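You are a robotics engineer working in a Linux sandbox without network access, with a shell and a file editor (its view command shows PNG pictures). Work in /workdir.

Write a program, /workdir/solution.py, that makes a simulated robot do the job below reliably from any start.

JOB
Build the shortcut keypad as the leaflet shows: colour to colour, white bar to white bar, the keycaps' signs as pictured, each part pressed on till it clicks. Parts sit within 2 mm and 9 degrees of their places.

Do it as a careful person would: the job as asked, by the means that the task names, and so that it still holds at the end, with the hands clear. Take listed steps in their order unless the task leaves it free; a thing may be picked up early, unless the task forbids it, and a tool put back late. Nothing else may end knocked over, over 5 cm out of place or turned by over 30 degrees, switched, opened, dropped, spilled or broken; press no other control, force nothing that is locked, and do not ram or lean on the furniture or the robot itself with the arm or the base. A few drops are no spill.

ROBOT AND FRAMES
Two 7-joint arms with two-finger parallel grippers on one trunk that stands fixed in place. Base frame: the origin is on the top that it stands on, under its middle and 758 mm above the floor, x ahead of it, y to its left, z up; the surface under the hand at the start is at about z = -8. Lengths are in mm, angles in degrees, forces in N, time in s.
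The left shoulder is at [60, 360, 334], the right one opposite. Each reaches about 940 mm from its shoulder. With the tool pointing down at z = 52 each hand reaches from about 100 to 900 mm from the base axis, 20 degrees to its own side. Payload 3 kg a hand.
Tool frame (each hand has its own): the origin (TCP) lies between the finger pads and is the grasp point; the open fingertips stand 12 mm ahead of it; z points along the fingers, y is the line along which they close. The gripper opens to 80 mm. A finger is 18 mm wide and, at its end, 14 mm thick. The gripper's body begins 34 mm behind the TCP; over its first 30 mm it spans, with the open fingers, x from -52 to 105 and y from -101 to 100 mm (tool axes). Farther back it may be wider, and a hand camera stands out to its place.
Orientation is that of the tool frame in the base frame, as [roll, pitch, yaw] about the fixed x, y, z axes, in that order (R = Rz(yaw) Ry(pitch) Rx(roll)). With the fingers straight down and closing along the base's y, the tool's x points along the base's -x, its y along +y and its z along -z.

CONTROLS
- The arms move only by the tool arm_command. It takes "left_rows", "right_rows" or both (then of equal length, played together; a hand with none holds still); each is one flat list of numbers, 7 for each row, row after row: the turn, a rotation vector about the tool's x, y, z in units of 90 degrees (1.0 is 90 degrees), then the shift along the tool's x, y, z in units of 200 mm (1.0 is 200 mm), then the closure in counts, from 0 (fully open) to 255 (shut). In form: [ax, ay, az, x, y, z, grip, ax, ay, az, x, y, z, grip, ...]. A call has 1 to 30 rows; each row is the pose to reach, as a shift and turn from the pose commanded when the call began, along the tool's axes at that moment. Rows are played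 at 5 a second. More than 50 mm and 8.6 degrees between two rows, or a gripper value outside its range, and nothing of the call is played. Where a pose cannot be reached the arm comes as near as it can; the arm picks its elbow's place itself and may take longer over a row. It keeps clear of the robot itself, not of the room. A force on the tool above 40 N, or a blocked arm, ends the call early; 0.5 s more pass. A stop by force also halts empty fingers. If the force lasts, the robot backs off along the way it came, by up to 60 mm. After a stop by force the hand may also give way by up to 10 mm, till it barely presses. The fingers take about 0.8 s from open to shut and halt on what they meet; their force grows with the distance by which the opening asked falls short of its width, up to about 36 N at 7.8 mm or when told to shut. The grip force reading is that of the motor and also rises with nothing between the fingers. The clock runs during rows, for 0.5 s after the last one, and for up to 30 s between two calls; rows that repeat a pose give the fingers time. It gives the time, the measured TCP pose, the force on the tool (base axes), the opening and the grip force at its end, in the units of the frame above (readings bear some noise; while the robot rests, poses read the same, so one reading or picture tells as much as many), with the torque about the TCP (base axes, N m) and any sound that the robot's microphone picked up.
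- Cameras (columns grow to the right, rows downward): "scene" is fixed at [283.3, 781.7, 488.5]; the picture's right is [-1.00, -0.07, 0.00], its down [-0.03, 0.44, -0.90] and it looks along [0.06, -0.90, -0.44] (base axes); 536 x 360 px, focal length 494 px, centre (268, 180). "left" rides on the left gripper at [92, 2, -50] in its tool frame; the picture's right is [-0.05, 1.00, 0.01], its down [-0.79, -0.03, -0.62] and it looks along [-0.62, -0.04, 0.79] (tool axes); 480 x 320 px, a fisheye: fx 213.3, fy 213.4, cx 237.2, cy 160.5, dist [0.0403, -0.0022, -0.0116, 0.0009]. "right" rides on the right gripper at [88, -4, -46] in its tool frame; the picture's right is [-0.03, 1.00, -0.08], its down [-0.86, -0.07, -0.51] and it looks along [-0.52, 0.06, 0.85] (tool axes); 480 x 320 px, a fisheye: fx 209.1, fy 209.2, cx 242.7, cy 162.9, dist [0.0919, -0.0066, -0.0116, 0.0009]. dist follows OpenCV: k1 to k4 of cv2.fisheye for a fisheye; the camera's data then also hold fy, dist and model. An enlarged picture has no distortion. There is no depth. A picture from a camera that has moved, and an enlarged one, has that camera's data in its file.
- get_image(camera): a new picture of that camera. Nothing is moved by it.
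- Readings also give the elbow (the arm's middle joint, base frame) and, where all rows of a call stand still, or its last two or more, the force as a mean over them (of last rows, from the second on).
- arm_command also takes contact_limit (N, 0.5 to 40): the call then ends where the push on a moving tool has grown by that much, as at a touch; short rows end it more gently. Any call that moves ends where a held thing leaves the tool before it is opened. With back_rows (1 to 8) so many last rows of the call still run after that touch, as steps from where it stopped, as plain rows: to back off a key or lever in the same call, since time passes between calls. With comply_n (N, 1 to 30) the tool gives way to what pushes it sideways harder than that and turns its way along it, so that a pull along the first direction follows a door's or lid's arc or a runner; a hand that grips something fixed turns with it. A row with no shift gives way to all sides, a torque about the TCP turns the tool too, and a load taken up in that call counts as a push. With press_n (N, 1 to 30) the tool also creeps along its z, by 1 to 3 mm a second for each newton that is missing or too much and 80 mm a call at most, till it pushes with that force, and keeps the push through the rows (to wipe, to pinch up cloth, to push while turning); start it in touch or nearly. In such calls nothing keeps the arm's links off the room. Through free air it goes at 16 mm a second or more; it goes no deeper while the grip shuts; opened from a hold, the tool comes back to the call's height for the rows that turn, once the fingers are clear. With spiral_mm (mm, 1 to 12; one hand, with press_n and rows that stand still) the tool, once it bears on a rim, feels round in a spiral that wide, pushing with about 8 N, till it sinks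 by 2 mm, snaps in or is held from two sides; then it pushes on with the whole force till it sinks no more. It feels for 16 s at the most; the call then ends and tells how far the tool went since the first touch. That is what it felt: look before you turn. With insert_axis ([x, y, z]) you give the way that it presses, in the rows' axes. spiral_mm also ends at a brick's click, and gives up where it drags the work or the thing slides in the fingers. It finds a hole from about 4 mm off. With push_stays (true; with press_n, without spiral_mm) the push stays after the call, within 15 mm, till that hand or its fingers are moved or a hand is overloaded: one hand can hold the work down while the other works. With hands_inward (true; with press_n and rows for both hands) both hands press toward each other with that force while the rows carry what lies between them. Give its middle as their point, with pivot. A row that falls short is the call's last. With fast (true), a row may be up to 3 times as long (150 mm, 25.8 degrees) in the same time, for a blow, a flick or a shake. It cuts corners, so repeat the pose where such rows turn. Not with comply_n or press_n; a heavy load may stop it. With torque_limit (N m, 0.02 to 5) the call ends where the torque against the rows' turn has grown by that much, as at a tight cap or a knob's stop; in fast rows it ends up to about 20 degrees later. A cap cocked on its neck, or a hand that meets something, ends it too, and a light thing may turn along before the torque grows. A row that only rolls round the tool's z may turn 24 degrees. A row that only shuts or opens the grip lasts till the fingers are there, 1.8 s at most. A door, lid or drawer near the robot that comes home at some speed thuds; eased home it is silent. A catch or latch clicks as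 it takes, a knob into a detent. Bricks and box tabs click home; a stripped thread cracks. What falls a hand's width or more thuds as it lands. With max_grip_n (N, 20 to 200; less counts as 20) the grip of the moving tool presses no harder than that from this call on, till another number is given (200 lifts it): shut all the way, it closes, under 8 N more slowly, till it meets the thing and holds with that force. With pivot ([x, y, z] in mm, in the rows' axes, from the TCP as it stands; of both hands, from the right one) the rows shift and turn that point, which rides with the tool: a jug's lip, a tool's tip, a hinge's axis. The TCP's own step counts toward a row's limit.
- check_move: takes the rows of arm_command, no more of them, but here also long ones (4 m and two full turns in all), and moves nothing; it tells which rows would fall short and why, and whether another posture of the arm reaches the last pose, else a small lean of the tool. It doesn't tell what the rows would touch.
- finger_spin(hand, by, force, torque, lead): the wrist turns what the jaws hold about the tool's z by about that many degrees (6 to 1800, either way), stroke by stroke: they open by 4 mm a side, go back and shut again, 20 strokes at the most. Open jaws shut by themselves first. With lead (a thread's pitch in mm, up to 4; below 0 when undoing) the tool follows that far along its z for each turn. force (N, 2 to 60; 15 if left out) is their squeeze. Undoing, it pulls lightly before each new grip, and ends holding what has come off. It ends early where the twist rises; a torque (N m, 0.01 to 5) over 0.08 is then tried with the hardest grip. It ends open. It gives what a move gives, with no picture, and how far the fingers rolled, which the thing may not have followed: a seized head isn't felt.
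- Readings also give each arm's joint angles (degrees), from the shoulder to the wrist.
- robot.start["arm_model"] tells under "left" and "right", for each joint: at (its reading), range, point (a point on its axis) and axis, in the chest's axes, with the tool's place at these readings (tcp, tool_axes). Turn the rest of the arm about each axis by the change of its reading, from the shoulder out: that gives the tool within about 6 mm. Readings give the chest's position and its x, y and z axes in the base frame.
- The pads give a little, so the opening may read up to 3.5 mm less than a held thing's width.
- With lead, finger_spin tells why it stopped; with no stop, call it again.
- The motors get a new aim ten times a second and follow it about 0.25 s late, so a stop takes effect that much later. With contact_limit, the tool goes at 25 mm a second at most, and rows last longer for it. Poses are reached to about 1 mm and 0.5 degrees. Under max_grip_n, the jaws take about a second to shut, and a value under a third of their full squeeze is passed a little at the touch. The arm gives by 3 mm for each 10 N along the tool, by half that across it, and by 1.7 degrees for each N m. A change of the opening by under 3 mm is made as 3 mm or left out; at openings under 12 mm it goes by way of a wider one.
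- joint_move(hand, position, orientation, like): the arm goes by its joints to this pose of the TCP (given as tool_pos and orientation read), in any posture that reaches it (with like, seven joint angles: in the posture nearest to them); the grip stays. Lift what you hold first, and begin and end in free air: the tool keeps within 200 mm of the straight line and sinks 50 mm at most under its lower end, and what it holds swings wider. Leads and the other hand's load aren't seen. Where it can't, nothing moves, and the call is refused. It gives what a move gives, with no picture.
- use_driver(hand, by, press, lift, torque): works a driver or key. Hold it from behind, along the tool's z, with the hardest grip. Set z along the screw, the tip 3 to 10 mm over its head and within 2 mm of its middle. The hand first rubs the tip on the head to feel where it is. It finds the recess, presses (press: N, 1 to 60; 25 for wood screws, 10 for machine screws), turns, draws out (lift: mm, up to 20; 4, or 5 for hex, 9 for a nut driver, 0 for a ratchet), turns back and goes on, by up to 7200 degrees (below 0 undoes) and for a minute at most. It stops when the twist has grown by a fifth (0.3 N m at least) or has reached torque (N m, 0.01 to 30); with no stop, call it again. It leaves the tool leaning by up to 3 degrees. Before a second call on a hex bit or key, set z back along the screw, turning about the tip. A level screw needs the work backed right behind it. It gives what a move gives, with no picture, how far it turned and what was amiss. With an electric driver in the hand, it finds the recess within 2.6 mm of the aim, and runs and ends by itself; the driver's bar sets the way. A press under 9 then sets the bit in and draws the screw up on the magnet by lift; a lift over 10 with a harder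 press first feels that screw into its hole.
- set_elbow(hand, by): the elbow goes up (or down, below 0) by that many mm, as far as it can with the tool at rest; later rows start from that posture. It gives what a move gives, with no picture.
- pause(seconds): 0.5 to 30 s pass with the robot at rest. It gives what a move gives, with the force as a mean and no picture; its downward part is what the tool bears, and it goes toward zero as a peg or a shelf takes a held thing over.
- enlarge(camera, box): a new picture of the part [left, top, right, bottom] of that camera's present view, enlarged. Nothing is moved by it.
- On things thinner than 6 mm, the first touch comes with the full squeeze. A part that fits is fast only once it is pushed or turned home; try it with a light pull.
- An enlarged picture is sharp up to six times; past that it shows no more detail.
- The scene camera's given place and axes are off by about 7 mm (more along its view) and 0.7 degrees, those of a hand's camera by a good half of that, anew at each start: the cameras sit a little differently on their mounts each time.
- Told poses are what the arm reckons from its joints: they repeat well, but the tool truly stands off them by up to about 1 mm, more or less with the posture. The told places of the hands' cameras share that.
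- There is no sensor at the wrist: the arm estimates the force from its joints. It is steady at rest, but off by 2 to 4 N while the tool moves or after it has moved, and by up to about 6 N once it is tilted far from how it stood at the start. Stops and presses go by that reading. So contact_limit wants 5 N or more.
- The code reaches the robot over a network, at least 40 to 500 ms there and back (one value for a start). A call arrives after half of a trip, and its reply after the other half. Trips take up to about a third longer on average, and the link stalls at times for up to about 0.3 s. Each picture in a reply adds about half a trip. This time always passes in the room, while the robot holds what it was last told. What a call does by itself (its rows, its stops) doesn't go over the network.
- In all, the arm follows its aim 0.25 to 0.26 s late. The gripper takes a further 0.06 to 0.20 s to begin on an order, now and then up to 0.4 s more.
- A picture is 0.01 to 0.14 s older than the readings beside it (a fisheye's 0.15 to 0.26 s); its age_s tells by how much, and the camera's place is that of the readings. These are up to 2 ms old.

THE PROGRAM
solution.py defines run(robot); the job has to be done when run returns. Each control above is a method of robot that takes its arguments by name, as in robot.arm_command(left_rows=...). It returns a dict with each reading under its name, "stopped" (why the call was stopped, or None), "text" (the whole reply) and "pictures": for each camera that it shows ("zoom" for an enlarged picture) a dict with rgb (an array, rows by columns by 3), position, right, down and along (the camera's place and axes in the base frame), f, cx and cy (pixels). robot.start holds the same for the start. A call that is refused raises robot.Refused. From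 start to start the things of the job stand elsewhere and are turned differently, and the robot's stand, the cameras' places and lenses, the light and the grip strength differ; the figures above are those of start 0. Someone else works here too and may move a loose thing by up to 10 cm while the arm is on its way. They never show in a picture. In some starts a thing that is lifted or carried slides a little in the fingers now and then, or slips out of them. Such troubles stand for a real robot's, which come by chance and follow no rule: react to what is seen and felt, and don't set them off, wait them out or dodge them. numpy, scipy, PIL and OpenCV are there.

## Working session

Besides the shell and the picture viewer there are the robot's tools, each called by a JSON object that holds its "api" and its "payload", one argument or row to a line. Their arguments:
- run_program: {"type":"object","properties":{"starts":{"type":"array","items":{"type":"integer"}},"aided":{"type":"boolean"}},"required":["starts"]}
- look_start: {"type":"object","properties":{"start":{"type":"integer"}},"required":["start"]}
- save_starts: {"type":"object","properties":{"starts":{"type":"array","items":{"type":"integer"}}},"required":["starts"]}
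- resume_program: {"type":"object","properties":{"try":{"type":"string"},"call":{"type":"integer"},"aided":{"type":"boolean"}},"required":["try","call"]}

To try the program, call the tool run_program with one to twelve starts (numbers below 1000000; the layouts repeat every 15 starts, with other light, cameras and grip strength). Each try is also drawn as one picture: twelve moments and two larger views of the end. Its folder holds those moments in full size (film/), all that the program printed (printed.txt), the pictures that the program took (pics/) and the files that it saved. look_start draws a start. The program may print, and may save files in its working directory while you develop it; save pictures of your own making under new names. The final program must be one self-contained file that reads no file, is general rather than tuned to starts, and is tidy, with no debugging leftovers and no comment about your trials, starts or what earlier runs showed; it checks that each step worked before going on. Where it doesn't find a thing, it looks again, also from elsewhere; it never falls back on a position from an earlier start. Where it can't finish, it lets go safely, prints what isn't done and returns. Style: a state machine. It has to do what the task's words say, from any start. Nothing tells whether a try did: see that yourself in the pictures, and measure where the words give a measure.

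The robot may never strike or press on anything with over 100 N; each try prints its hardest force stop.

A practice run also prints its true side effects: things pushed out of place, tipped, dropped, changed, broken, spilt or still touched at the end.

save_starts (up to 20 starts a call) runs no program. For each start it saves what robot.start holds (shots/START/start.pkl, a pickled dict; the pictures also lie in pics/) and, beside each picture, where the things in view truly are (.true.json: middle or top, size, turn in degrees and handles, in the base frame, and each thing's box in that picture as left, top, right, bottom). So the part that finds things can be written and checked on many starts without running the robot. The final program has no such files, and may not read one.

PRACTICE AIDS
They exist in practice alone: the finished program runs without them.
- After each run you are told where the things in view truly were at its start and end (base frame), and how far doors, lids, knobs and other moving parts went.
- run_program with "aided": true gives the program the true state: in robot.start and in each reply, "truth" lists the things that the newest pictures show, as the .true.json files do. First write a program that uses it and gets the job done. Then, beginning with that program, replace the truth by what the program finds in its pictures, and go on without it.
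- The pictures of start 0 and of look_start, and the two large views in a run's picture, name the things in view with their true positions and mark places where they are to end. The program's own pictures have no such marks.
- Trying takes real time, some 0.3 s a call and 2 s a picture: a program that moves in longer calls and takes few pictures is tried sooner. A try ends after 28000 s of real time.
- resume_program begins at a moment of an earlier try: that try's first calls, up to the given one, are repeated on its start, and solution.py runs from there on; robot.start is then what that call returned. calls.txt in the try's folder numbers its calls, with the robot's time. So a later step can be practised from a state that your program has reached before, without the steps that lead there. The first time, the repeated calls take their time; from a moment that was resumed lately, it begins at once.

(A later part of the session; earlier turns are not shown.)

{"api": "run_program", "payload": {
  "starts": [24,16,18],
  "aided": true
}}

```text
start 24: the program ran to its end; ended at 76 s after 40 calls; force stops 0; side effects: none; picture: runs/058_start24/film.png
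truly, at the start (base frame, mm): keypad case middle [212.0, 258.0, 7.0], turned -162.0 degrees; red key switch middle [296.0, 113.0, 22.0], turned -158.0 degrees; red keycap middle [292.0, -15.0, 20.0], turned 76.0 degrees; green key switch middle [247.0, 81.0, 22.0], turned -86.0 degrees; green keycap middle [238.0, 111.0, 20.0], turned -167.0 degrees; yellow key switch middle [235.0, -31.0, 22.0], turned -134.0 degrees; yellow keycap middle [304.0, 27.0, 20.0], turned 106.0 degrees; blue key switch middle [174.0, 13.0, 22.0], turned -176.0 degrees; blue keycap middle [249.0, -72.0, 20.0], turned 11.0 degrees; orange key switch middle [247.0, 30.0, 22.0], turned 43.0 degrees; orange keycap middle [196.0, 115.0, 20.0], turned 155.0 degrees; purple key switch middle [301.0, 63.0, 22.0], turned 82.0 degrees; purple keycap middle [181.0, -19.0, 20.0], turned 23.0 degrees; volume knob middle [190.0, -49.0, 22.0], turned -128.0 degrees; volume knob middle [186.0, 79.0, 22.0], turned -169.0 degrees; display middle [293.0, -63.0, 22.0], turned 92.0 degrees
truly, at the end (base frame, mm): keypad case middle [212.0, 258.0, 7.0], turned -162.0 degrees; red key switch middle [296.0, 113.0, 22.0], turned -158.0 degrees; red keycap middle [292.0, -15.0, 20.0], turned 76.0 degrees; green key switch middle [247.0, 81.0, 22.0], turned -86.0 degrees; green keycap middle [238.0, 111.0, 20.0], turned -167.0 degrees; yellow key switch middle [235.0, -31.0, 22.0], turned -134.0 degrees; yellow keycap middle [304.0, 27.0, 20.0], turned 106.0 degrees; blue key switch middle [174.0, 13.0, 22.0], turned -176.0 degrees; blue keycap middle [249.0, -72.0, 20.0], turned 11.0 degrees; orange key switch middle [247.0, 30.0, 22.0], turned 43.0 degrees; orange keycap middle [196.0, 115.0, 20.0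], turned 155.0 degrees; purple key switch middle [301.0, 63.0, 22.0], turned 82.0 degrees; purple keycap middle [181.0, -19.0, 20.0], turned 23.0 degrees; volume knob middle [190.0, -49.0, 22.0], turned -128.0 degrees; volume knob middle [186.0, 79.0, 22.0], turned -169.0 degrees; display middle [293.0, -63.0, 22.0], turned 92.0 degrees
[6] left [  0.  -49.3   0.  100.7   0.  128.6  -0.2] [-126.0, 360.0, 602.0]
[6] right [  0.1 -49.3  -0.1 100.5   0.1 128.7   0. ] [-125.9, -359.9, 603.2]
[13] right [ 60.7   7.2   1.2 113.8  25.4  74.9  51.9] [ -0.1 -49.4   0.2 100.6  -0.2 128.7   0.3] [-126.0, -358.9, 601.9]
[20] left [ 58.2   5.4   5.7 117.   25.9  72.7  53.2] [  0.1 -49.3   0.1 100.6  -0.1 128.8   0. ] [-126.1, 360.0, 602.8]
[27] right [ 47.6 -16.7   0.1 140.1  20.8  77.2  39. ] [  0.2 -49.2  -0.1 100.5   0.1 128.9   0. ] [-124.9, -361.1, 603.2]
[34] left [ 48.5 -19.3   0.8 143.4  21.9  75.6  39.7] [  0.2 -49.2   0.  100.5  -0.1 128.7   0.2] [-125.1, 360.8, 603.1]
[40] right [ -0.5 -13.7  -6.4 135.4  -4.8  85.9  -4.5] [ -0.5 -49.3   0.3 100.7  -0.1 128.6  -0.7] [-125.9, -357.9, 603.0]

start 16: the program ran to its end; ended at 72 s after 40 calls; force stops 0; side effects: none; picture: runs/058_start16/film.png
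truly, at the start (base frame, mm): keypad case middle [321.0, -156.0, 6.0], turned 20.0 degrees; red key switch middle [341.0, -360.0, 21.0], turned 16.0 degrees; red keycap middle [396.0, -362.0, 19.0], turned -97.0 degrees; green key switch middle [354.0, -411.0, 21.0], turned -8.0 degrees; green keycap middle [343.0, -321.0, 19.0], turned 154.0 degrees; yellow key switch middle [385.0, -315.0, 21.0], turned 143.0 degrees; yellow keycap middle [332.0, -452.0, 19.0], turned 9.0 degrees; blue key switch middle [415.0, -388.0, 21.0], turned 40.0 degrees; blue keycap middle [432.0, -417.0, 19.0], turned 1.0 degrees; orange key switch middle [382.0, -431.0, 21.0], turned 39.0 degrees; orange keycap middle [289.0, -376.0, 19.0], turned -13.0 degrees; purple key switch middle [285.0, -345.0, 21.0], turned 8.0 degrees; purple keycap middle [319.0, -399.0, 19.0], turned -16.0 degrees; volume knob middle [316.0, -510.0, 21.0], turned 77.0 degrees; volume knob middle [394.0, -488.0, 21.0], turned 37.0 degrees; display middle [432.0, -472.0, 21.0], turned 107.0 degrees
truly, at the end (base frame, mm): keypad case middle [321.0, -156.0, 6.0], turned 20.0 degrees; red key switch middle [341.0, -360.0, 21.0], turned 16.0 degrees; red keycap middle [396.0, -362.0, 19.0], turned -97.0 degrees; green key switch middle [354.0, -411.0, 21.0], turned -8.0 degrees; green keycap middle [343.0, -321.0, 19.0], turned 154.0 degrees; yellow key switch middle [385.0, -315.0, 21.0], turned 143.0 degrees; yellow keycap middle [332.0, -452.0, 19.0], turned 9.0 degrees; blue key switch middle [415.0, -388.0, 21.0], turned 40.0 degrees; blue keycap middle [432.0, -417.0, 19.0], turned 1.0 degrees; orange key switch middle [382.0, -431.0, 21.0], turned 39.0 degrees; orange keycap middle [289.0, -376.0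, 19.0], turned -13.0 degrees; purple key switch middle [285.0, -345.0, 21.0], turned 8.0 degrees; purple keycap middle [319.0, -399.0, 19.0], turned -16.0 degrees; volume knob middle [316.0, -510.0, 21.0], turned 77.0 degrees; volume knob middle [394.0, -488.0, 21.0], turned 37.0 degrees; display middle [432.0, -472.0, 21.0], turned 107.0 degrees
[6] left [  0.2 -49.3  -0.1 100.6  -0.1 128.7  -0.2] [-126.0, 361.1, 603.1]
[6] right [ -0.2 -49.3   0.1 100.6   0.1 128.7  -0.1] [-126.0, -358.9, 603.1]
[13] right [ 56.8   6.1   3.7 115.   24.7  74.8  50.7] [  0.  -49.    0.  100.3   0.  129.1   0.1] [-123.9, -359.9, 604.0]
[20] left [ 57.1   3.6   5.6 118.4  25.3  73.2  52.4] [  0.1 -49.4   0.1 100.6  -0.1 128.7   0. ] [-125.9, 360.1, 601.8]
[27] right [ 45.9 -16.6  -0.6 139.7  19.6  77.9  37.5] [  0.1 -49.3   0.  100.6   0.  128.8   0.4] [-125.8, -360.0, 603.0]
[34] left [ 47.4 -20.4   0.  143.5  21.1  77.6  38.8] [ -0.1 -49.1   0.1 100.4   0.  128.8   0.3] [-125.0, 360.0, 603.0]
[40] right [ -0.5 -11.1  -7.7 132.8  -4.9  86.   -6. ] [ -0.6 -49.2   0.1 100.6   0.1 128.8  -0.6] [-124.9, -357.9, 603.0]

start 18: the program ran to its end; ended at 74 s after 41 calls; force stops 0; side effects: none; picture: runs/058_start18/film.png
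truly, at the start (base frame, mm): keypad case middle [260.0, -185.0, 9.0], turned 100.0 degrees; red key switch middle [308.0, -315.0, 24.0], turned 5.0 degrees; red keycap middle [418.0, -397.0, 22.0], turned -143.0 degrees; green key switch middle [371.0, -310.0, 24.0], turned 130.0 degrees; green keycap middle [451.0, -412.0, 22.0], turned -77.0 degrees; yellow key switch middle [335.0, -412.0, 24.0], turned -157.0 degrees; yellow keycap middle [430.0, -291.0, 22.0], turned 135.0 degrees; blue key switch middle [325.0, -371.0, 24.0], turned -46.0 degrees; blue keycap middle [386.0, -432.0, 22.0], turned 132.0 degrees; orange key switch middle [332.0, -442.0, 24.0], turned 86.0 degrees; orange keycap middle [370.0, -344.0, 22.0], turned 88.0 degrees; purple key switch middle [434.0, -343.0, 24.0], turned -159.0 degrees; purple keycap middle [379.0, -376.0, 22.0], turned 100.0 degrees; volume knob middle [339.0, -476.0, 24.0], turned -39.0 degrees; volume knob middle [405.0, -480.0, 24.0], turned -166.0 degrees; display middle [447.0, -469.0, 23.0], turned 100.0 degrees
truly, at the end (base frame, mm): keypad case middle [260.0, -185.0, 9.0], turned 100.0 degrees; red key switch middle [308.0, -315.0, 24.0], turned 5.0 degrees; red keycap middle [418.0, -397.0, 22.0], turned -143.0 degrees; green key switch middle [371.0, -310.0, 24.0], turned 130.0 degrees; green keycap middle [451.0, -412.0, 22.0], turned -77.0 degrees; yellow key switch middle [335.0, -412.0, 24.0], turned -157.0 degrees; yellow keycap middle [430.0, -291.0, 22.0], turned 135.0 degrees; blue key switch middle [325.0, -371.0, 24.0], turned -46.0 degrees; blue keycap middle [386.0, -432.0, 22.0], turned 132.0 degrees; orange key switch middle [332.0, -442.0, 24.0], turned 86.0 degrees; orange keycap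 middle [370.0, -344.0, 22.0], turned 88.0 degrees; purple key switch middle [434.0, -343.0, 24.0], turned -159.0 degrees; purple keycap middle [379.0, -376.0, 22.0], turned 100.0 degrees; volume knob middle [339.0, -476.0, 24.0], turned -39.0 degrees; volume knob middle [405.0, -480.0, 24.0], turned -166.0 degrees; display middle [447.0, -469.0, 23.0], turned 100.0 degrees
[7] left [  0.1 -49.2   0.  100.6   0.  128.7   0. ] [-126.1, 360.1, 603.0]
[7] right [ -0.2 -49.4   0.1 100.7   0.1 128.7   0. ] [-126.1, -359.1, 602.0]
[14] right [ 60.6   6.5  -1.1 113.7  24.5  76.2  50.1] [  0.  -49.4   0.  100.8   0.  128.7  -0.1] [-125.9, -360.2, 602.2]
[21] left [ 29.3   1.1  29.6 120.5  24.   75.3  49.5] [  0.3 -49.4   0.  100.6  -0.2 128.7  -0.2] [-126.1, 360.9, 602.0]
[28] right [ 44.5 -15.8  -0.7 138.6  19.2  78.4  36.6] [  0.1 -49.2   0.  100.5   0.2 128.9   0.1] [-125.1, -360.0, 602.9]
[35] left [ 43.2 -21.7  -1.  143.7  18.3  80.1  35.7] [ -0.1 -49.2   0.  100.4   0.  128.9  -0.1] [-124.9, 360.1, 603.0]
[41] right [ -0.5 -10.   -7.7 131.4  -5.   86.4  -6.4] [ -0.8 -49.2   0.2 100.5   0.3 129.   -0.2] [-125.0, -356.9, 602.9]
```

```bash
cd /workdir && ls && ls src && wc -l src/* && cat mk.sh && cp -r src src_058 && ./mk.sh x1.py && tail -5 solution.py
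```

```text
__pycache__
ba.py
br.sh
cal13.npy
cal13.pkl
dev.py
e.py
exp1.py
exp2.py
hues.pkl
k1.py
ld.py
lg.sh
lib0.py
m1.py
m2.py
meas.py
meas_case.py
mk.sh
mont.py
off.py
pics
pm.py
rect.py
rp.py
runs
shots
sm.sh
solution.py
solution_040.py
src
src_023
src_031
src_036
src_041
src_043
src_045
src_047
src_048
src_049
src_050
src_052
src_056
start0
strays.pkl
sub.py
survey.py
t1.py
t10.py
t11.py
t12.py
t13.py
t14.py
t15.py
t16.py
t17.py
t18.py
t19.py
t2.py
t20.py
t21.py
t22.py
t23.py
t24.py
t25.py
t26.py
t27.py
t28.py
t29.py
t3.py
t30.py
t31.py
t32.py
t33.py
t34.py
t35.py
t36.py
t37.py
t38.py
t39.py
t4.py
t40.py
t41.py
t42.py
t43.py
t44.py
t45.py
t46.py
t47.py
t48.py
t49.py
t5.py
t50.py
t51.py
t52.py
t53.py
t54.py
t55.py
t56.py
t57.py
t58.py
t59.py
t6.py
t60.py
t61.py
t62.py
t63.py
t64.py
t65.py
t66.py
t67.py
t68.py
t69.py
t7.py
t8.py
t9.py
tab.py
v
views13.pkl
x1.py
x10.py
x11.py
x12.py
x13.py
x2.py
x3.py
x4.py
x5.py
x6.py
x7.py
x8.py
x9.py
a_geom.py
b_shape.py
c_kit.py
d_fit.py
e_spot.py
f_arm.py
g_bench.py
h_plan.py
i_job.py
    84 src/a_geom.py
    92 src/b_shape.py
   136 src/c_kit.py
   227 src/d_fit.py
   115 src/e_spot.py
   280 src/f_arm.py
   279 src/g_bench.py
   258 src/h_plan.py
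   551 src/i_job.py
  2022 total
#!/bin/sh
cd /workdir; if [ "$1" = final ]; then cat src/[a-z]_*.py > solution.py; else cat src/[a-z]_*.py dev.py $1 > solution.py; fi; python -m py_compile solution.py && wc -l solution.py
2116 solution.py
def run(robot):
    try: Job(_Spy(robot)).run()
    finally:
        _pickle.dump(dict(log=_G['log'],views=_G.get('views')),open('fits.pkl','wb')); _print(_G['brief'],'pics',_G['pic'],'real',round(_time.time()-_G['t0']))
PATIENCE=16
```

{"api": "run_program", "payload": {
  "starts": [172,173,174,175,176,177,178,179,180,181,182,183]
}}

```text
start 172: the program ran to its end; ended at 896 s after 700 calls; force stops 0; side effects: none; picture: runs/059_start172/film.png
truly, at the start (base frame, mm): keypad case middle [237.0, 97.0, 14.0], turned -164.0 degrees; red key switch middle [325.0, -141.0, 29.0], turned 19.0 degrees; red keycap middle [306.0, -51.0, 27.0], turned -160.0 degrees; green key switch middle [187.0, -86.0, 29.0], turned 179.0 degrees; green keycap middle [267.0, -27.0, 27.0], turned 56.0 degrees; yellow key switch middle [271.0, -149.0, 29.0], turned 28.0 degrees; yellow keycap middle [238.0, -58.0, 27.0], turned 161.0 degrees; blue key switch middle [219.0, -169.0, 29.0], turned 103.0 degrees; blue keycap middle [198.0, -127.0, 27.0], turned 10.0 degrees; orange key switch middle [295.0, -106.0, 29.0], turned 35.0 degrees; orange keycap middle [175.0, -25.0, 27.0], turned 11.0 degrees; purple key switch middle [230.0, -23.0, 29.0], turned 45.0 degrees; purple keycap middle [255.0, -118.0, 27.0], turned -92.0 degrees; volume knob middle [215.0, -208.0, 29.0], turned -33.0 degrees; volume knob middle [262.0, -191.0, 29.0], turned -165.0 degrees; display middle [307.0, -188.0, 28.0], turned 104.0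 degrees
truly, at the end (base frame, mm): keypad case middle [237.0, 105.0, 14.0], turned 175.0 degrees; red keycap middle [288.0, 97.0, 30.0], turned -95.0 degrees; green keycap middle [258.0, 99.0, 30.0], turned 171.0 degrees; yellow keycap middle [227.0, 102.0, 30.0], turned 176.0 degrees; blue keycap middle [291.0, 137.0, 30.0], turned 175.0 degrees; orange keycap middle [261.0, 139.0, 30.0], turned 85.0 degrees; purple keycap middle [230.0, 142.0, 30.0], turned -94.0 degrees; volume knob middle [184.0, 80.0, 28.0], turned -38.0 degrees; volume knob middle [189.0, 136.0, 28.0], turned -155.0 degrees; display middle [255.0, 60.0, 19.0], turned 175.0 degrees; keypad leaflet middle [515.0, 50.0, 137.0], turned -83.0 degrees; keypad parts board middle [249.0, -113.0, 13.0], turned -78.0 degrees
[417] Setback in insert: the green keycap does not go in
[466] Setback in approach: the case is not where it was
[700] The keypad is built.
['calibrate', 'survey', 'push:display', 'push:yellow switch', 'push:green switch', 'push:red switch', 'push:purple switch', 'push:orange switch', 'push:blue switch', 'survey', 'survey', 'find_case', 'push:green keycap'] pics 182 real 1071

start 173: the program ran to its end; ended at 997 s after 616 calls; force stops 0; side effects: none; picture: runs/059_start173/film.png
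truly, at the start (base frame, mm): keypad case middle [333.0, 96.0, 8.0], turned 19.0 degrees; red key switch middle [216.0, -218.0, 23.0], turned -14.0 degrees; red keycap middle [315.0, -116.0, 21.0], turned -61.0 degrees; green key switch middle [247.0, -200.0, 23.0], turned 131.0 degrees; green keycap middle [220.0, -168.0, 21.0], turned 148.0 degrees; yellow key switch middle [278.0, -130.0, 23.0], turned -50.0 degrees; yellow keycap middle [255.0, -245.0, 21.0], turned 22.0 degrees; blue key switch middle [245.0, -49.0, 23.0], turned 166.0 degrees; blue keycap middle [318.0, -155.0, 21.0], turned -47.0 degrees; orange key switch middle [265.0, -97.0, 23.0], turned -34.0 degrees; orange keycap middle [237.0, -80.0, 21.0], turned 86.0 degrees; purple key switch middle [311.0, -76.0, 23.0], turned 21.0 degrees; purple keycap middle [224.0, -133.0, 21.0], turned -41.0 degrees; volume knob middle [356.0, -82.0, 23.0], turned -59.0 degrees; volume knob middle [329.0, -196.0, 23.0], turned -121.0 degrees; display middle [305.0, -244.0, 23.0], turned 76.0 degrees
truly, at the end (base frame, mm): keypad case middle [333.0, 96.0, 8.0], turned 19.0 degrees; red key switch middle [284.0, 83.0, 14.0], turned 19.0 degrees; red keycap middle [284.0, 83.0, 24.0], turned -162.0 degrees; green key switch middle [312.0, 93.0, 14.0], turned 19.0 degrees; green keycap middle [312.0, 93.0, 24.0], turned 19.0 degrees; yellow key switch middle [341.0, 103.0, 14.0], turned 19.0 degrees; yellow keycap middle [341.0, 103.0, 24.0], turned -161.0 degrees; blue key switch middle [297.0, 46.0, 14.0], turned 19.0 degrees; blue keycap middle [297.0, 46.0, 24.0], turned -161.0 degrees; orange key switch middle [325.0, 56.0, 14.0], turned 19.0 degrees; orange keycap middle [325.0, 56.0, 24.0],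 turned 110.0 degrees; purple key switch middle [354.0, 65.0, 14.0], turned 19.0 degrees; purple keycap middle [354.0, 65.0, 24.0], turned 19.0 degrees; volume knob middle [360.0, 35.0, 3.0], turned 11.0 degrees; volume knob middle [328.0, -196.0, 23.0], turned -121.0 degrees; display middle [300.0, 130.0, 13.0], turned 19.0 degrees
[552] Setback in carry: stopped in row 6 (left hand): the held thing left the tool; the commanded pose is now the measured one
[560] Setback in choose: there is no safe way to take the knob
[583] Setback in approach: the knob is not where it was
[597] Setback in approach: the knob is not where it was
[612] Setback in approach: the knob is not where it was
[616] Not fitted: knob, knob
['calibrate', 'survey', 'push:yellow switch', 'push:green switch', 'push:red switch', 'push:purple switch', 'push:orange switch', 'push:blue switch', 'survey', 'survey', 'survey', 'survey'] pics 168 real 1142

start 174: the program ran to its end; ended at 778 s after 721 calls; force stops 0; side effects: none; picture: runs/059_start174/film.png
truly, at the start (base frame, mm): keypad case middle [212.0, 258.0, 7.0], turned -162.0 degrees; red key switch middle [296.0, 113.0, 22.0], turned -158.0 degrees; red keycap middle [292.0, -15.0, 20.0], turned 76.0 degrees; green key switch middle [247.0, 81.0, 22.0], turned -86.0 degrees; green keycap middle [238.0, 111.0, 20.0], turned -167.0 degrees; yellow key switch middle [235.0, -31.0, 22.0], turned -134.0 degrees; yellow keycap middle [304.0, 27.0, 20.0], turned 106.0 degrees; blue key switch middle [174.0, 13.0, 22.0], turned -176.0 degrees; blue keycap middle [249.0, -72.0, 20.0], turned 11.0 degrees; orange key switch middle [247.0, 30.0, 22.0], turned 43.0 degrees; orange keycap middle [196.0, 115.0,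 20.0], turned 155.0 degrees; purple key switch middle [301.0, 63.0, 22.0], turned 82.0 degrees; purple keycap middle [181.0, -19.0, 20.0], turned 23.0 degrees; volume knob middle [190.0, -49.0, 22.0], turned -128.0 degrees; volume knob middle [186.0, 79.0, 22.0], turned -169.0 degrees; display middle [293.0, -63.0, 22.0], turned 92.0 degrees
truly, at the end (base frame, mm): keypad case middle [230.0, 235.0, 7.0], turned -146.0 degrees; red key switch middle [276.0, 262.0, 13.0], turned -146.0 degrees; red keycap middle [276.0, 262.0, 23.0], turned 123.0 degrees; green keycap middle [250.0, 244.0, 23.0], turned -146.0 degrees; yellow keycap middle [224.0, 226.0, 23.0], turned -146.0 degrees; blue keycap middle [253.0, 296.0, 23.0], turned 34.0 degrees; orange keycap middle [227.0, 279.0, 23.0], turned -146.0 degrees; purple key switch middle [201.0, 261.0, 13.0], turned -146.0 degrees; purple keycap middle [201.0, 261.0, 23.0], turned 34.0 degrees; volume knob middle [203.0, 181.0, 21.0], turned -64.0 degrees; volume knob middle [171.0, 229.0, 21.0], turned -164.0 degrees; display middle [273.0, 210.0, 12.0], turned -146.0 degrees; keypad parts board middle [235.0, 25.0, 5.0], turned -88.0 degrees; keypad leaflet middle [584.0, 118.0, 131.0], turned -85.0 degrees; laptop lid middle [293.0, 534.0, 6.0], turned to -0.0 degrees (shut 0.0, open 110.0)
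truly, parts that move: laptop lid turns from 0 (shut) to 110 (open) degrees: -0 at the start, -0 to -0 on the way, -0 at the end
[721] The keypad is built.
['calibrate', 'find_case', 'survey', 'push:display', 'push:yellow switch', 'push:green switch', 'push:red switch', 'push:purple switch', 'push:orange switch', 'push:blue switch'] pics 168 real 970

start 175: the program ran to its end; ended at 716 s after 609 calls; force stops 0; side effects: none; picture: runs/059_start175/film.png
truly, at the start (base frame, mm): keypad case middle [248.0, 107.0, 10.0], turned -1.0 degrees; red key switch middle [340.0, -54.0, 24.0], turned 53.0 degrees; red keycap middle [206.0, -82.0, 23.0], turned -54.0 degrees; green key switch middle [271.0, -91.0, 24.0], turned 126.0 degrees; green keycap middle [234.0, 5.0, 23.0], turned -122.0 degrees; yellow key switch middle [326.0, -148.0, 24.0], turned -100.0 degrees; yellow keycap middle [283.0, -57.0, 23.0], turned 98.0 degrees; blue key switch middle [203.0, -120.0, 24.0], turned -163.0 degrees; blue keycap middle [241.0, -149.0, 23.0], turned -41.0 degrees; orange key switch middle [347.0, -23.0, 24.0], turned -109.0 degrees; orange keycap middle [230.0, -51.0, 23.0], turned 88.0 degrees; purple key switch middle [296.0, 5.0, 24.0], turned -132.0 degrees; purple keycap middle [324.0, -90.0, 23.0], turned 172.0 degrees; volume knob middle [181.0, -172.0, 25.0], turned -25.0 degrees; volume knob middle [236.0, -184.0, 25.0], turned -33.0 degrees; display middle [307.0, -189.0, 24.0], turned 79.0 degrees
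truly, at the end (base frame, mm): keypad case middle [247.0, 109.0, 10.0], turned -2.0 degrees; red key switch middle [195.0, 114.0, 16.0], turned -2.0 degrees; red keycap middle [195.0, 114.0, 26.0], turned -92.0 degrees; green keycap middle [226.0, 113.0, 26.0], turned -2.0 degrees; yellow key switch middle [256.0, 113.0, 16.0], turned -2.0 degrees; yellow keycap middle [256.0, 113.0, 26.0], turned 179.0 degrees; blue keycap middle [194.0, 74.0, 26.0], turned -2.0 degrees; orange key switch middle [225.0, 73.0, 16.0], turned -2.0 degrees; orange keycap middle [225.0, 73.0, 26.0], turned 88.0 degrees; purple key switch middle [255.0, 72.0, 16.0], turned -2.0 degrees; purple keycap middle [255.0, 72.0, 26.0], turned 180.0 degrees; volume knob middle [297.0, 81.0, 24.0], turned 8.0 degrees; volume knob middle [298.0, 136.0, 24.0], turned 51.0 degrees; display middle [227.0, 153.0, 15.0], turned -2.0 degrees; keypad leaflet middle [541.0, 24.0, 117.0], turned -87.0 degrees; keypad parts board middle [270.0, -95.0, 8.0], turned -100.0 degrees
[353] Setback in approach: the yellow keycap is not where it was
[609] The keypad is built.
['calibrate', 'survey', 'push:display', 'push:yellow switch', 'push:red switch', 'push:purple switch', 'push:orange switch', 'push:blue switch', 'survey', 'push:knob'] pics 162 real 848

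start 176: the program ran to its end; ended at 857 s after 683 calls; force stops 0; side effects: none; picture: runs/059_start176/film.png
truly, at the start (base frame, mm): keypad case middle [277.0, 193.0, 7.0], turned 136.0 degrees; red key switch middle [240.0, 36.0, 21.0], turned 97.0 degrees; red keycap middle [303.0, -61.0, 19.0], turned 131.0 degrees; green key switch middle [285.0, 6.0, 21.0], turned 76.0 degrees; green keycap middle [320.0, 21.0, 19.0], turned 177.0 degrees; yellow key switch middle [271.0, -73.0, 21.0], turned 164.0 degrees; yellow keycap middle [339.0, 59.0, 19.0], turned -133.0 degrees; blue key switch middle [367.0, -7.0, 21.0], turned -113.0 degrees; blue keycap middle [249.0, -12.0, 19.0], turned 107.0 degrees; orange key switch middle [269.0, -38.0, 21.0], turned -171.0 degrees; orange keycap middle [311.0, -23.0, 19.0], turned -81.0 degrees; purple key switch middle [269.0, 50.0, 21.0], turned -107.0 degrees; purple keycap middle [354.0, -52.0, 19.0], turned 173.0 degrees; volume knob middle [286.0, -119.0, 21.0], turned 135.0 degrees; volume knob middle [323.0, -98.0, 21.0], turned -3.0 degrees; display middle [363.0, -101.0, 21.0], turned 109.0 degrees
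truly, at the end (base frame, mm): keypad case middle [277.0, 193.0, 7.0], turned 136.0 degrees; red keycap middle [310.0, 155.0, 22.0], turned 46.0 degrees; green keycap middle [289.0, 176.0, 22.0], turned 136.0 degrees; yellow keycap middle [268.0, 197.0, 22.0], turned -44.0 degrees; blue keycap middle [337.0, 183.0, 22.0], turned -44.0 degrees; orange keycap middle [316.0, 204.0, 22.0], turned 135.0 degrees; purple keycap middle [295.0, 224.0, 22.0], turned -134.0 degrees; volume knob middle [260.0, 246.0, 20.0], turned 151.0 degrees; volume knob middle [222.0, 207.0, 20.0], turned 8.0 degrees; display middle [262.0, 149.0, 12.0], turned 136.0 degrees; keypad leaflet middle [518.0, 143.0, 131.0], turned -80.0 degrees; keypad parts board middle [308.0, -30.0, 6.0], turned -74.0 degrees; eraser middle [475.0, 476.0, 2.0], turned -94.0 degrees
[683] The keypad is built.
['calibrate', 'survey', 'push:display', 'push:yellow switch', 'push:green switch', 'set_down:red switch', 'push:red switch', 'push:purple switch', 'push:orange switch', 'push:blue switch', 'push:yellow keycap', 'push:knob'] pics 162 real 1016

start 177: the program ran to its end; ended at 102 s after 103 calls; force stops 0; side effects: none; picture: runs/059_start177/film.png
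truly, at the start (base frame, mm): keypad case middle [259.0, 300.0, 15.0], turned 136.0 degrees; red key switch middle [187.0, 59.0, 29.0], turned 83.0 degrees; red keycap middle [197.0, -61.0, 27.0], turned -114.0 degrees; green key switch middle [290.0, 138.0, 29.0], turned -69.0 degrees; green keycap middle [267.0, 15.0, 27.0], turned 8.0 degrees; yellow key switch middle [194.0, 122.0, 29.0], turned -11.0 degrees; yellow keycap middle [309.0, 33.0, 27.0], turned 46.0 degrees; blue key switch middle [294.0, 100.0, 29.0], turned 0.0 degrees; blue keycap middle [302.0, 69.0, 27.0], turned 99.0 degrees; orange key switch middle [245.0, 101.0, 29.0], turned 115.0 degrees; orange keycap middle [248.0, 60.0, 27.0], turned 162.0 degrees; purple key switch middle [204.0, -2.0, 29.0], turned -126.0 degrees; purple keycap middle [238.0, 134.0, 27.0], turned 139.0 degrees; volume knob middle [186.0, 92.0, 30.0], turned -166.0 degrees; volume knob middle [267.0, -42.0, 30.0], turned 1.0 degrees; display middle [321.0, -32.0, 29.0], turned 78.0 degrees
truly, at the end (base frame, mm): keypad case middle [259.0, 300.0, 15.0], turned 136.0 degrees; red key switch middle [187.0, 59.0, 29.0], turned 83.0 degrees; red keycap middle [197.0, -61.0, 27.0], turned -114.0 degrees; green key switch middle [290.0, 138.0, 29.0], turned -69.0 degrees; green keycap middle [267.0, 15.0, 27.0], turned 8.0 degrees; yellow key switch middle [194.0, 122.0, 29.0], turned -11.0 degrees; yellow keycap middle [309.0, 33.0, 27.0], turned 46.0 degrees; blue key switch middle [294.0, 100.0, 29.0], turned 0.0 degrees; blue keycap middle [302.0, 69.0, 27.0], turned 99.0 degrees; orange key switch middle [245.0, 101.0, 29.0], turned 115.0 degrees; orange keycap middle [248.0, 60.0, 27.0], turned 162.0 degrees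; purple key switch middle [204.0, -2.0, 29.0], turned -126.0 degrees; purple keycap middle [238.0, 134.0, 27.0], turned 139.0 degrees; volume knob middle [186.0, 92.0, 30.0], turned -166.0 degrees; volume knob middle [267.0, -42.0, 30.0], turned 1.0 degrees; display middle [321.0, -32.0, 29.0], turned 78.0 degrees
[54] Setback in calibrate: stopped in row 3 (right hand): the arm was blocked; the commanded pose is now the measured one
[58] Setback in calibrate: stopped in row 8 (right hand): the arm was blocked; the commanded pose is now the measured one
[62] Setback in calibrate: stopped in row 4 (right hand): the arm was blocked; the commanded pose is now the measured one
[66] Setback in calibrate: stopped in row 5 (right hand): the arm was blocked (forearm on something outside); the commanded pose is now the measured one
[75] Setback in calibrate: stopped in row 7 (right hand): the arm was blocked; the commanded pose is now the measured one
[84] Setback in calibrate: stopped in row 7 (right hand): the arm was blocked; the commanded pose is now the measured one
[93] Setback in calibrate: stopped in row 7 (right hand): the arm was blocked; the commanded pose is now the measured one
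[103] Not fitted: display, yellow switch, green switch, red switch, purple switch, orange switch, blue switch, yellow keycap, green keycap, red keycap, purple keycap, orange keycap, blue keycap, knob, knob
['calibrate', 'calibrate', 'calibrate', 'calibrate', 'calibrate', 'calibrate', 'calibrate'] pics 15 real 133

start 178: the program ran to its end; ended at 712 s after 705 calls; force stops 0; side effects: none; picture: runs/059_start178/film.png
truly, at the start (base frame, mm): keypad case middle [325.0, 126.0, 10.0], turned 5.0 degrees; red key switch middle [324.0, -64.0, 25.0], turned 121.0 degrees; red keycap middle [263.0, -1.0, 23.0], turned 163.0 degrees; green key switch middle [211.0, -117.0, 25.0], turned -33.0 degrees; green keycap middle [274.0, -81.0, 23.0], turned 42.0 degrees; yellow key switch middle [334.0, -14.0, 25.0], turned 24.0 degrees; yellow keycap middle [261.0, -42.0, 23.0], turned 167.0 degrees; blue key switch middle [216.0, -63.0, 25.0], turned -107.0 degrees; blue keycap middle [223.0, -20.0, 23.0], turned -133.0 degrees; orange key switch middle [313.0, -105.0, 25.0], turned 43.0 degrees; orange keycap middle [266.0, -116.0, 23.0], turned 68.0 degrees; purple key switch middle [209.0, 18.0, 25.0], turned 178.0 degrees; purple keycap middle [331.0, 21.0, 23.0], turned 21.0 degrees; volume knob middle [210.0, -153.0, 25.0], turned -170.0 degrees; volume knob middle [279.0, -160.0, 25.0], turned -137.0 degrees; display middle [340.0, -146.0, 25.0], turned 92.0 degrees
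truly, at the end (base frame, mm): keypad case middle [263.0, 155.0, 10.0], turned 7.0 degrees; red key switch middle [210.0, 153.0, 16.0], turned 7.0 degrees; red keycap middle [210.0, 153.0, 26.0], turned 96.0 degrees; green keycap middle [241.0, 156.0, 26.0], turned 7.0 degrees; yellow key switch middle [272.0, 160.0, 16.0], turned 7.0 degrees; yellow keycap middle [272.0, 160.0, 26.0], turned -174.0 degrees; blue keycap middle [215.0, 112.0, 26.0], turned -174.0 degrees; orange key switch middle [246.0, 115.0, 16.0], turned 6.0 degrees; orange keycap middle [246.0, 115.0, 26.0], turned 7.0 degrees; purple keycap middle [277.0, 119.0, 26.0], turned 6.0 degrees; volume knob middle [318.0, 133.0, 24.0], turned -140.0 degrees; volume knob middle [311.0, 190.0, 24.0], turned -9.0 degrees; display middle [237.0, 196.0, 15.0], turned 7.0 degrees; keypad leaflet middle [515.0, -45.0, 131.0], turned -102.0 degrees; keypad parts board middle [265.0, -74.0, 9.0], turned -89.0 degrees; laptop lid middle [393.0, 406.0, 9.0], turned to -0.0 degrees (shut 0.0, open 110.0)
truly, parts that move: laptop lid turns from 0 (shut) to 110 (open) degrees: -0 at the start, -0 to -0 on the way, -0 at the end
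[91] Setback in carry: the case is not where it was
[705] The keypad is built.
['calibrate', 'survey', 'find_case', 'push:display', 'push:yellow switch', 'push:green switch', 'push:red switch', 'push:purple switch', 'push:orange switch', 'push:blue switch', 'push:knob'] pics 162 real 871

start 179: the program ran to its end; ended at 796 s after 737 calls; force stops 0; side effects: none; picture: runs/059_start179/film.png
truly, at the start (base frame, mm): keypad case middle [187.0, 101.0, 11.0], turned -95.0 degrees; red key switch middle [200.0, -109.0, 26.0], turned 106.0 degrees; red keycap middle [293.0, -72.0, 24.0], turned 115.0 degrees; green key switch middle [182.0, -79.0, 26.0], turned -54.0 degrees; green keycap middle [244.0, -127.0, 24.0], turned -102.0 degrees; yellow key switch middle [192.0, -26.0, 26.0], turned 83.0 degrees; yellow keycap middle [286.0, -173.0, 24.0], turned -53.0 degrees; blue key switch middle [256.0, -81.0, 26.0], turned 135.0 degrees; blue keycap middle [298.0, -129.0, 24.0], turned 145.0 degrees; orange key switch middle [239.0, -46.0, 26.0], turned 5.0 degrees; orange keycap middle [312.0, -30.0, 24.0], turned -32.0 degrees; purple keycap middle [229.0, -157.0, 24.0], turned 93.0 degrees; volume knob middle [153.0, -216.0, 27.0], turned 120.0 degrees; volume knob middle [203.0, -230.0, 27.0], turned -64.0 degrees; display middle [280.0, -220.0, 26.0], turned 84.0 degrees; pencil middle [515.0, -308.0, 76.0], turned -108.0 degrees
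truly, at the end (base frame, mm): keypad case middle [187.0, 100.0, 11.0], turned -94.0 degrees; red keycap middle [194.0, 153.0, 27.0], turned -4.0 degrees; green keycap middle [192.0, 121.0, 27.0], turned -94.0 degrees; yellow keycap middle [190.0, 90.0, 27.0], turned -93.0 degrees; blue key switch middle [153.0, 155.0, 18.0], turned -94.0 degrees; blue keycap middle [153.0, 155.0, 27.0], turned -94.0 degrees; orange keycap middle [151.0, 124.0, 27.0], turned -94.0 degrees; purple keycap middle [149.0, 93.0, 27.0], turned 86.0 degrees; volume knob middle [156.0, 50.0, 25.0], turned 116.0 degrees; volume knob middle [212.0, 46.0, 25.0], turned -68.0 degrees; display middle [232.0, 118.0, 16.0], turned -94.0 degrees; keypad leaflet middle [463.0, -15.0, 133.0], turned -91.0 degrees; keypad parts board middle [236.0, -126.0, 10.0], turned -97.0 degrees
truly, parts that move: wide desk drawer slides from 0 (shut) to 340 (open) mm: 0 at the start, 0 to 0 on the way, 0 at the end
[191] Setback in check: the green switch is not seen on its seat
[737] The keypad is built.
['calibrate', 'survey', 'push:display', 'push:yellow switch', 'push:green switch', 'push:red switch', 'push:purple switch', 'push:orange switch', 'push:blue switch', 'calibrate'] pics 170 real 928

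start 180: the program ran to its end; ended at 909 s after 748 calls; force stops 0; side effects: none; picture: runs/059_start180/film.png
truly, at the start (base frame, mm): keypad case middle [241.0, 143.0, 8.0], turned -107.0 degrees; red key switch middle [150.0, -74.0, 23.0], turned -109.0 degrees; red keycap middle [281.0, -14.0, 21.0], turned -119.0 degrees; green key switch middle [193.0, -131.0, 23.0], turned 162.0 degrees; green keycap middle [155.0, -26.0, 21.0], turned -110.0 degrees; yellow key switch middle [260.0, -55.0, 23.0], turned 73.0 degrees; yellow keycap middle [202.0, -90.0, 21.0], turned -6.0 degrees; blue key switch middle [132.0, -131.0, 23.0], turned 36.0 degrees; blue keycap middle [236.0, -111.0, 21.0], turned -83.0 degrees; orange key switch middle [168.0, 9.0, 23.0], turned 7.0 degrees; orange keycap middle [206.0, -48.0, 21.0], turned -53.0 degrees; purple key switch middle [223.0, -13.0, 23.0], turned 19.0 degrees; purple keycap middle [251.0, -152.0, 21.0], turned -170.0 degrees; volume knob middle [132.0, -166.0, 23.0], turned 83.0 degrees; volume knob middle [176.0, -199.0, 23.0], turned -13.0 degrees; display middle [242.0, -206.0, 22.0], turned 84.0 degrees
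truly, at the end (base frame, mm): keypad case middle [241.0, 143.0, 8.0], turned -107.0 degrees; yellow keycap middle [242.0, 133.0, 24.0], turned 73.0 degrees; blue keycap middle [220.0, 204.0, 24.0], turned -106.0 degrees; purple keycap middle [202.0, 144.0, 24.0], turned -106.0 degrees; volume knob middle [254.0, 85.0, 22.0], turned 100.0 degrees; volume knob middle [200.0, 101.0, 22.0], turned 0.0 degrees; display middle [289.0, 151.0, 13.0], turned -107.0 degrees; keypad leaflet middle [568.0, -15.0, 118.0], turned -109.0 degrees; keypad parts board middle [195.0, -103.0, 6.0], turned -103.0 degrees; laptop lid middle [394.0, 395.0, 7.0], turned to -0.0 degrees (shut 0.0, open 110.0)
truly, parts that move: laptop lid turns from 0 (shut) to 110 (open) degrees: -0 at the start, -0 to -0 on the way, -0 at the end
[748] The keypad is built.
['calibrate', 'survey', 'push:display', 'push:yellow switch', 'push:green switch', 'push:red switch', 'push:purple switch', 'push:orange switch', 'calibrate', 'push:blue switch'] pics 168 real 1020

start 181: the program ran to its end; ended at 940 s after 733 calls; force stops 2, the hardest at 61 N; side effects: none; picture: runs/059_start181/film.png
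truly, at the start (base frame, mm): keypad case middle [321.0, -156.0, 6.0], turned 20.0 degrees; red key switch middle [341.0, -360.0, 21.0], turned 16.0 degrees; red keycap middle [396.0, -362.0, 19.0], turned -97.0 degrees; green key switch middle [354.0, -411.0, 21.0], turned -8.0 degrees; green keycap middle [343.0, -321.0, 19.0], turned 154.0 degrees; yellow key switch middle [385.0, -315.0, 21.0], turned 143.0 degrees; yellow keycap middle [332.0, -452.0, 19.0], turned 9.0 degrees; blue key switch middle [415.0, -388.0, 21.0], turned 40.0 degrees; blue keycap middle [432.0, -417.0, 19.0], turned 1.0 degrees; orange key switch middle [382.0, -431.0, 21.0], turned 39.0 degrees; orange keycap middle [289.0, -376.0, 19.0], turned -13.0 degrees; purple key switch middle [285.0, -345.0, 21.0], turned 8.0 degrees; purple keycap middle [319.0, -399.0, 19.0], turned -16.0 degrees; volume knob middle [316.0, -510.0, 21.0], turned 77.0 degrees; volume knob middle [394.0, -488.0, 21.0], turned 37.0 degrees; display middle [432.0, -472.0, 21.0], turned 107.0 degrees
truly, at the end (base frame, mm): keypad case middle [319.0, -158.0, 6.0], turned 20.0 degrees; red key switch middle [269.0, -172.0, 13.0], turned 20.0 degrees; red keycap middle [269.0, -172.0, 22.0], turned 20.0 degrees; green key switch middle [298.0, -162.0, 13.0], turned 20.0 degrees; green keycap middle [298.0, -162.0, 22.0], turned 20.0 degrees; yellow key switch middle [327.0, -151.0, 13.0], turned 20.0 degrees; yellow keycap middle [327.0, -151.0, 22.0], turned 20.0 degrees; blue key switch middle [283.0, -210.0, 13.0], turned 20.0 degrees; blue keycap middle [283.0, -210.0, 22.0], turned -160.0 degrees; orange key switch middle [312.0, -200.0, 13.0], turned 20.0 degrees; orange keycap middle [312.0,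 -200.0, 22.0], turned -160.0 degrees; purple key switch middle [340.0, -189.0, 13.0], turned 20.0 degrees; purple keycap middle [340.0, -189.0, 22.0], turned 20.0 degrees; volume knob middle [376.0, -166.0, 20.0], turned 127.0 degrees; volume knob middle [357.0, -114.0, 20.0], turned 118.0 degrees; display middle [284.0, -125.0, 11.0], turned 20.0 degrees
[733] The keypad is built.
['calibrate', 'survey', 'push:display', 'push:yellow switch', 'push:green switch', 'push:red switch', 'calibrate', 'push:purple switch', 'push:orange switch', 'set_down:blue switch', 'push:blue switch'] pics 169 real 1002

start 182: the program ran to its end; ended at 839 s after 632 calls; force stops 1, the hardest at 52 N; side effects: none; picture: runs/059_start182/film.png
truly, at the start (base frame, mm): keypad case middle [318.0, 139.0, 8.0], turned 113.0 degrees; red key switch middle [266.0, -127.0, 23.0], turned 80.0 degrees; red keycap middle [347.0, -78.0, 21.0], turned -24.0 degrees; green key switch middle [348.0, -38.0, 23.0], turned 23.0 degrees; green keycap middle [240.0, -27.0, 21.0], turned 101.0 degrees; yellow key switch middle [285.0, 1.0, 23.0], turned 1.0 degrees; yellow keycap middle [288.0, -159.0, 21.0], turned -82.0 degrees; blue key switch middle [241.0, 18.0, 23.0], turned 83.0 degrees; blue keycap middle [250.0, -71.0, 21.0], turned 130.0 degrees; orange key switch middle [348.0, 5.0, 23.0], turned -41.0 degrees; orange keycap middle [230.0, -124.0, 21.0], turned -90.0 degrees; purple key switch middle [285.0, -50.0, 23.0], turned -157.0 degrees; purple keycap middle [297.0, -94.0, 21.0], turned 147.0 degrees; volume knob middle [325.0, -134.0, 23.0], turned -12.0 degrees; volume knob middle [231.0, -160.0, 23.0], turned -87.0 degrees; display middle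 [333.0, -177.0, 22.0], turned 86.0 degrees
truly, at the end (base frame, mm): keypad case middle [316.0, 140.0, 8.0], turned 113.0 degrees; red keycap middle [333.0, 91.0, 24.0], turned -68.0 degrees; green keycap middle [321.0, 119.0, 24.0], turned 114.0 degrees; yellow key switch middle [309.0, 147.0, 14.0], turned 113.0 degrees; yellow keycap middle [309.0, 147.0, 24.0], turned -67.0 degrees; blue keycap middle [369.0, 107.0, 24.0], turned 113.0 degrees; orange keycap middle [357.0, 134.0, 24.0], turned -67.0 degrees; purple key switch middle [346.0, 162.0, 14.0], turned 113.0 degrees; purple keycap middle [346.0, 162.0, 24.0], turned -157.0 degrees; volume knob middle [321.0, 196.0, 22.0], turned 130.0 degrees; volume knob middle [271.0, 175.0, 22.0], turned -95.0 degrees; display middle [285.0, 104.0, 13.0], turned 113.0 degrees; keypad leaflet middle [588.0, 61.0, 118.0], turned -90.0 degrees; keypad parts board middle [286.0, -89.0, 7.0], turned -94.0 degrees; laptop lid middle [354.0, 450.0, 8.0], turned to -0.0 degrees (shut 0.0, open 110.0); laptop middle [354.0, 450.0, -1.0], turned -90.0 degrees
truly, parts that move: laptop lid turns from 0 (shut) to 110 (open) degrees: -0 at the start, -0 to -0 on the way, -0 at the end
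[632] The keypad is built.
['calibrate', 'survey', 'push:display', 'push:yellow switch', 'push:green switch', 'push:red switch', 'push:purple switch', 'push:orange switch', 'push:blue switch', 'push:yellow keycap'] pics 161 real 920

start 183: the program ran to its end; ended at 459 s after 343 calls; force stops 0; side effects: none; picture: runs/059_start183/film.png
truly, at the start (base frame, mm): keypad case middle [260.0, -185.0, 9.0], turned 100.0 degrees; red key switch middle [308.0, -315.0, 24.0], turned 5.0 degrees; red keycap middle [418.0, -397.0, 22.0], turned -143.0 degrees; green key switch middle [371.0, -310.0, 24.0], turned 130.0 degrees; green keycap middle [451.0, -413.0, 22.0], turned -77.0 degrees; yellow key switch middle [335.0, -412.0, 24.0], turned -157.0 degrees; yellow keycap middle [430.0, -291.0, 22.0], turned 135.0 degrees; blue key switch middle [325.0, -372.0, 24.0], turned -46.0 degrees; blue keycap middle [385.0, -433.0, 22.0], turned 132.0 degrees; orange key switch middle [332.0, -442.0, 24.0], turned 86.0 degrees; orange keycap middle [370.0, -344.0, 22.0], turned 88.0 degrees; purple key switch middle [434.0, -343.0, 24.0], turned -159.0 degrees; purple keycap middle [379.0, -376.0, 22.0], turned 100.0 degrees; volume knob middle [339.0, -476.0, 24.0], turned -39.0 degrees; volume knob middle [405.0, -480.0, 24.0], turned -166.0 degrees; display middle [447.0, -469.0, 23.0], turned 100.0 degrees
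truly, at the end (base frame, mm): keypad case middle [260.0, -185.0, 9.0], turned 100.0 degrees; red key switch middle [308.0, -315.0, 24.0], turned 5.0 degrees; red keycap middle [418.0, -397.0, 22.0], turned -143.0 degrees; green key switch middle [371.0, -310.0, 24.0], turned 130.0 degrees; green keycap middle [451.0, -413.0, 22.0], turned -77.0 degrees; yellow key switch middle [425.0, -244.0, 0.0], turned 155.0 degrees; yellow keycap middle [430.0, -291.0, 22.0], turned 135.0 degrees; blue key switch middle [325.0, -372.0, 24.0], turned -46.0 degrees; blue keycap middle [386.0, -433.0, 22.0], turned 132.0 degrees; orange key switch middle [332.0, -442.0, 24.0], turned 86.0 degrees; orange keycap middle [370.0, -344.0, 22.0], turned 88.0 degrees; purple key switch middle [434.0, -343.0, 24.0], turned -159.0 degrees; purple keycap middle [379.0, -376.0, 22.0], turned 100.0 degrees; volume knob middle [339.0, -476.0, 24.0], turned -39.0 degrees; volume knob middle [406.0, -480.0, 24.0], turned -166.0 degrees; display middle [220.0, -214.0, 14.0], turned 100.0 degrees
[230] Setback in carry: the case is not where it was
[245] Setback in carry: the case is not where it was
[262] Setback in carry: the case is not where it was
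[270] Setback in find_case: stopped in row 9 (right hand): the held thing left the tool; the commanded pose is now the measured one
[300] Setback in grip: the way down to the yellow switch is blocked
[301] Setback in choose: there is no safe way to take the yellow switch
[339] Setback in grip: the way down to the yellow switch is blocked
[343] Not fitted: yellow switch, green switch, red switch, purple switch, orange switch, blue switch, yellow keycap, green keycap, red keycap, purple keycap, orange keycap, blue keycap, knob, knob
['calibrate', 'survey', 'set_down:display', 'calibrate', 'push:display', 'find_case', 'find_case', 'find_case', 'find_case', 'survey', 'survey'] pics 65 real 511
```

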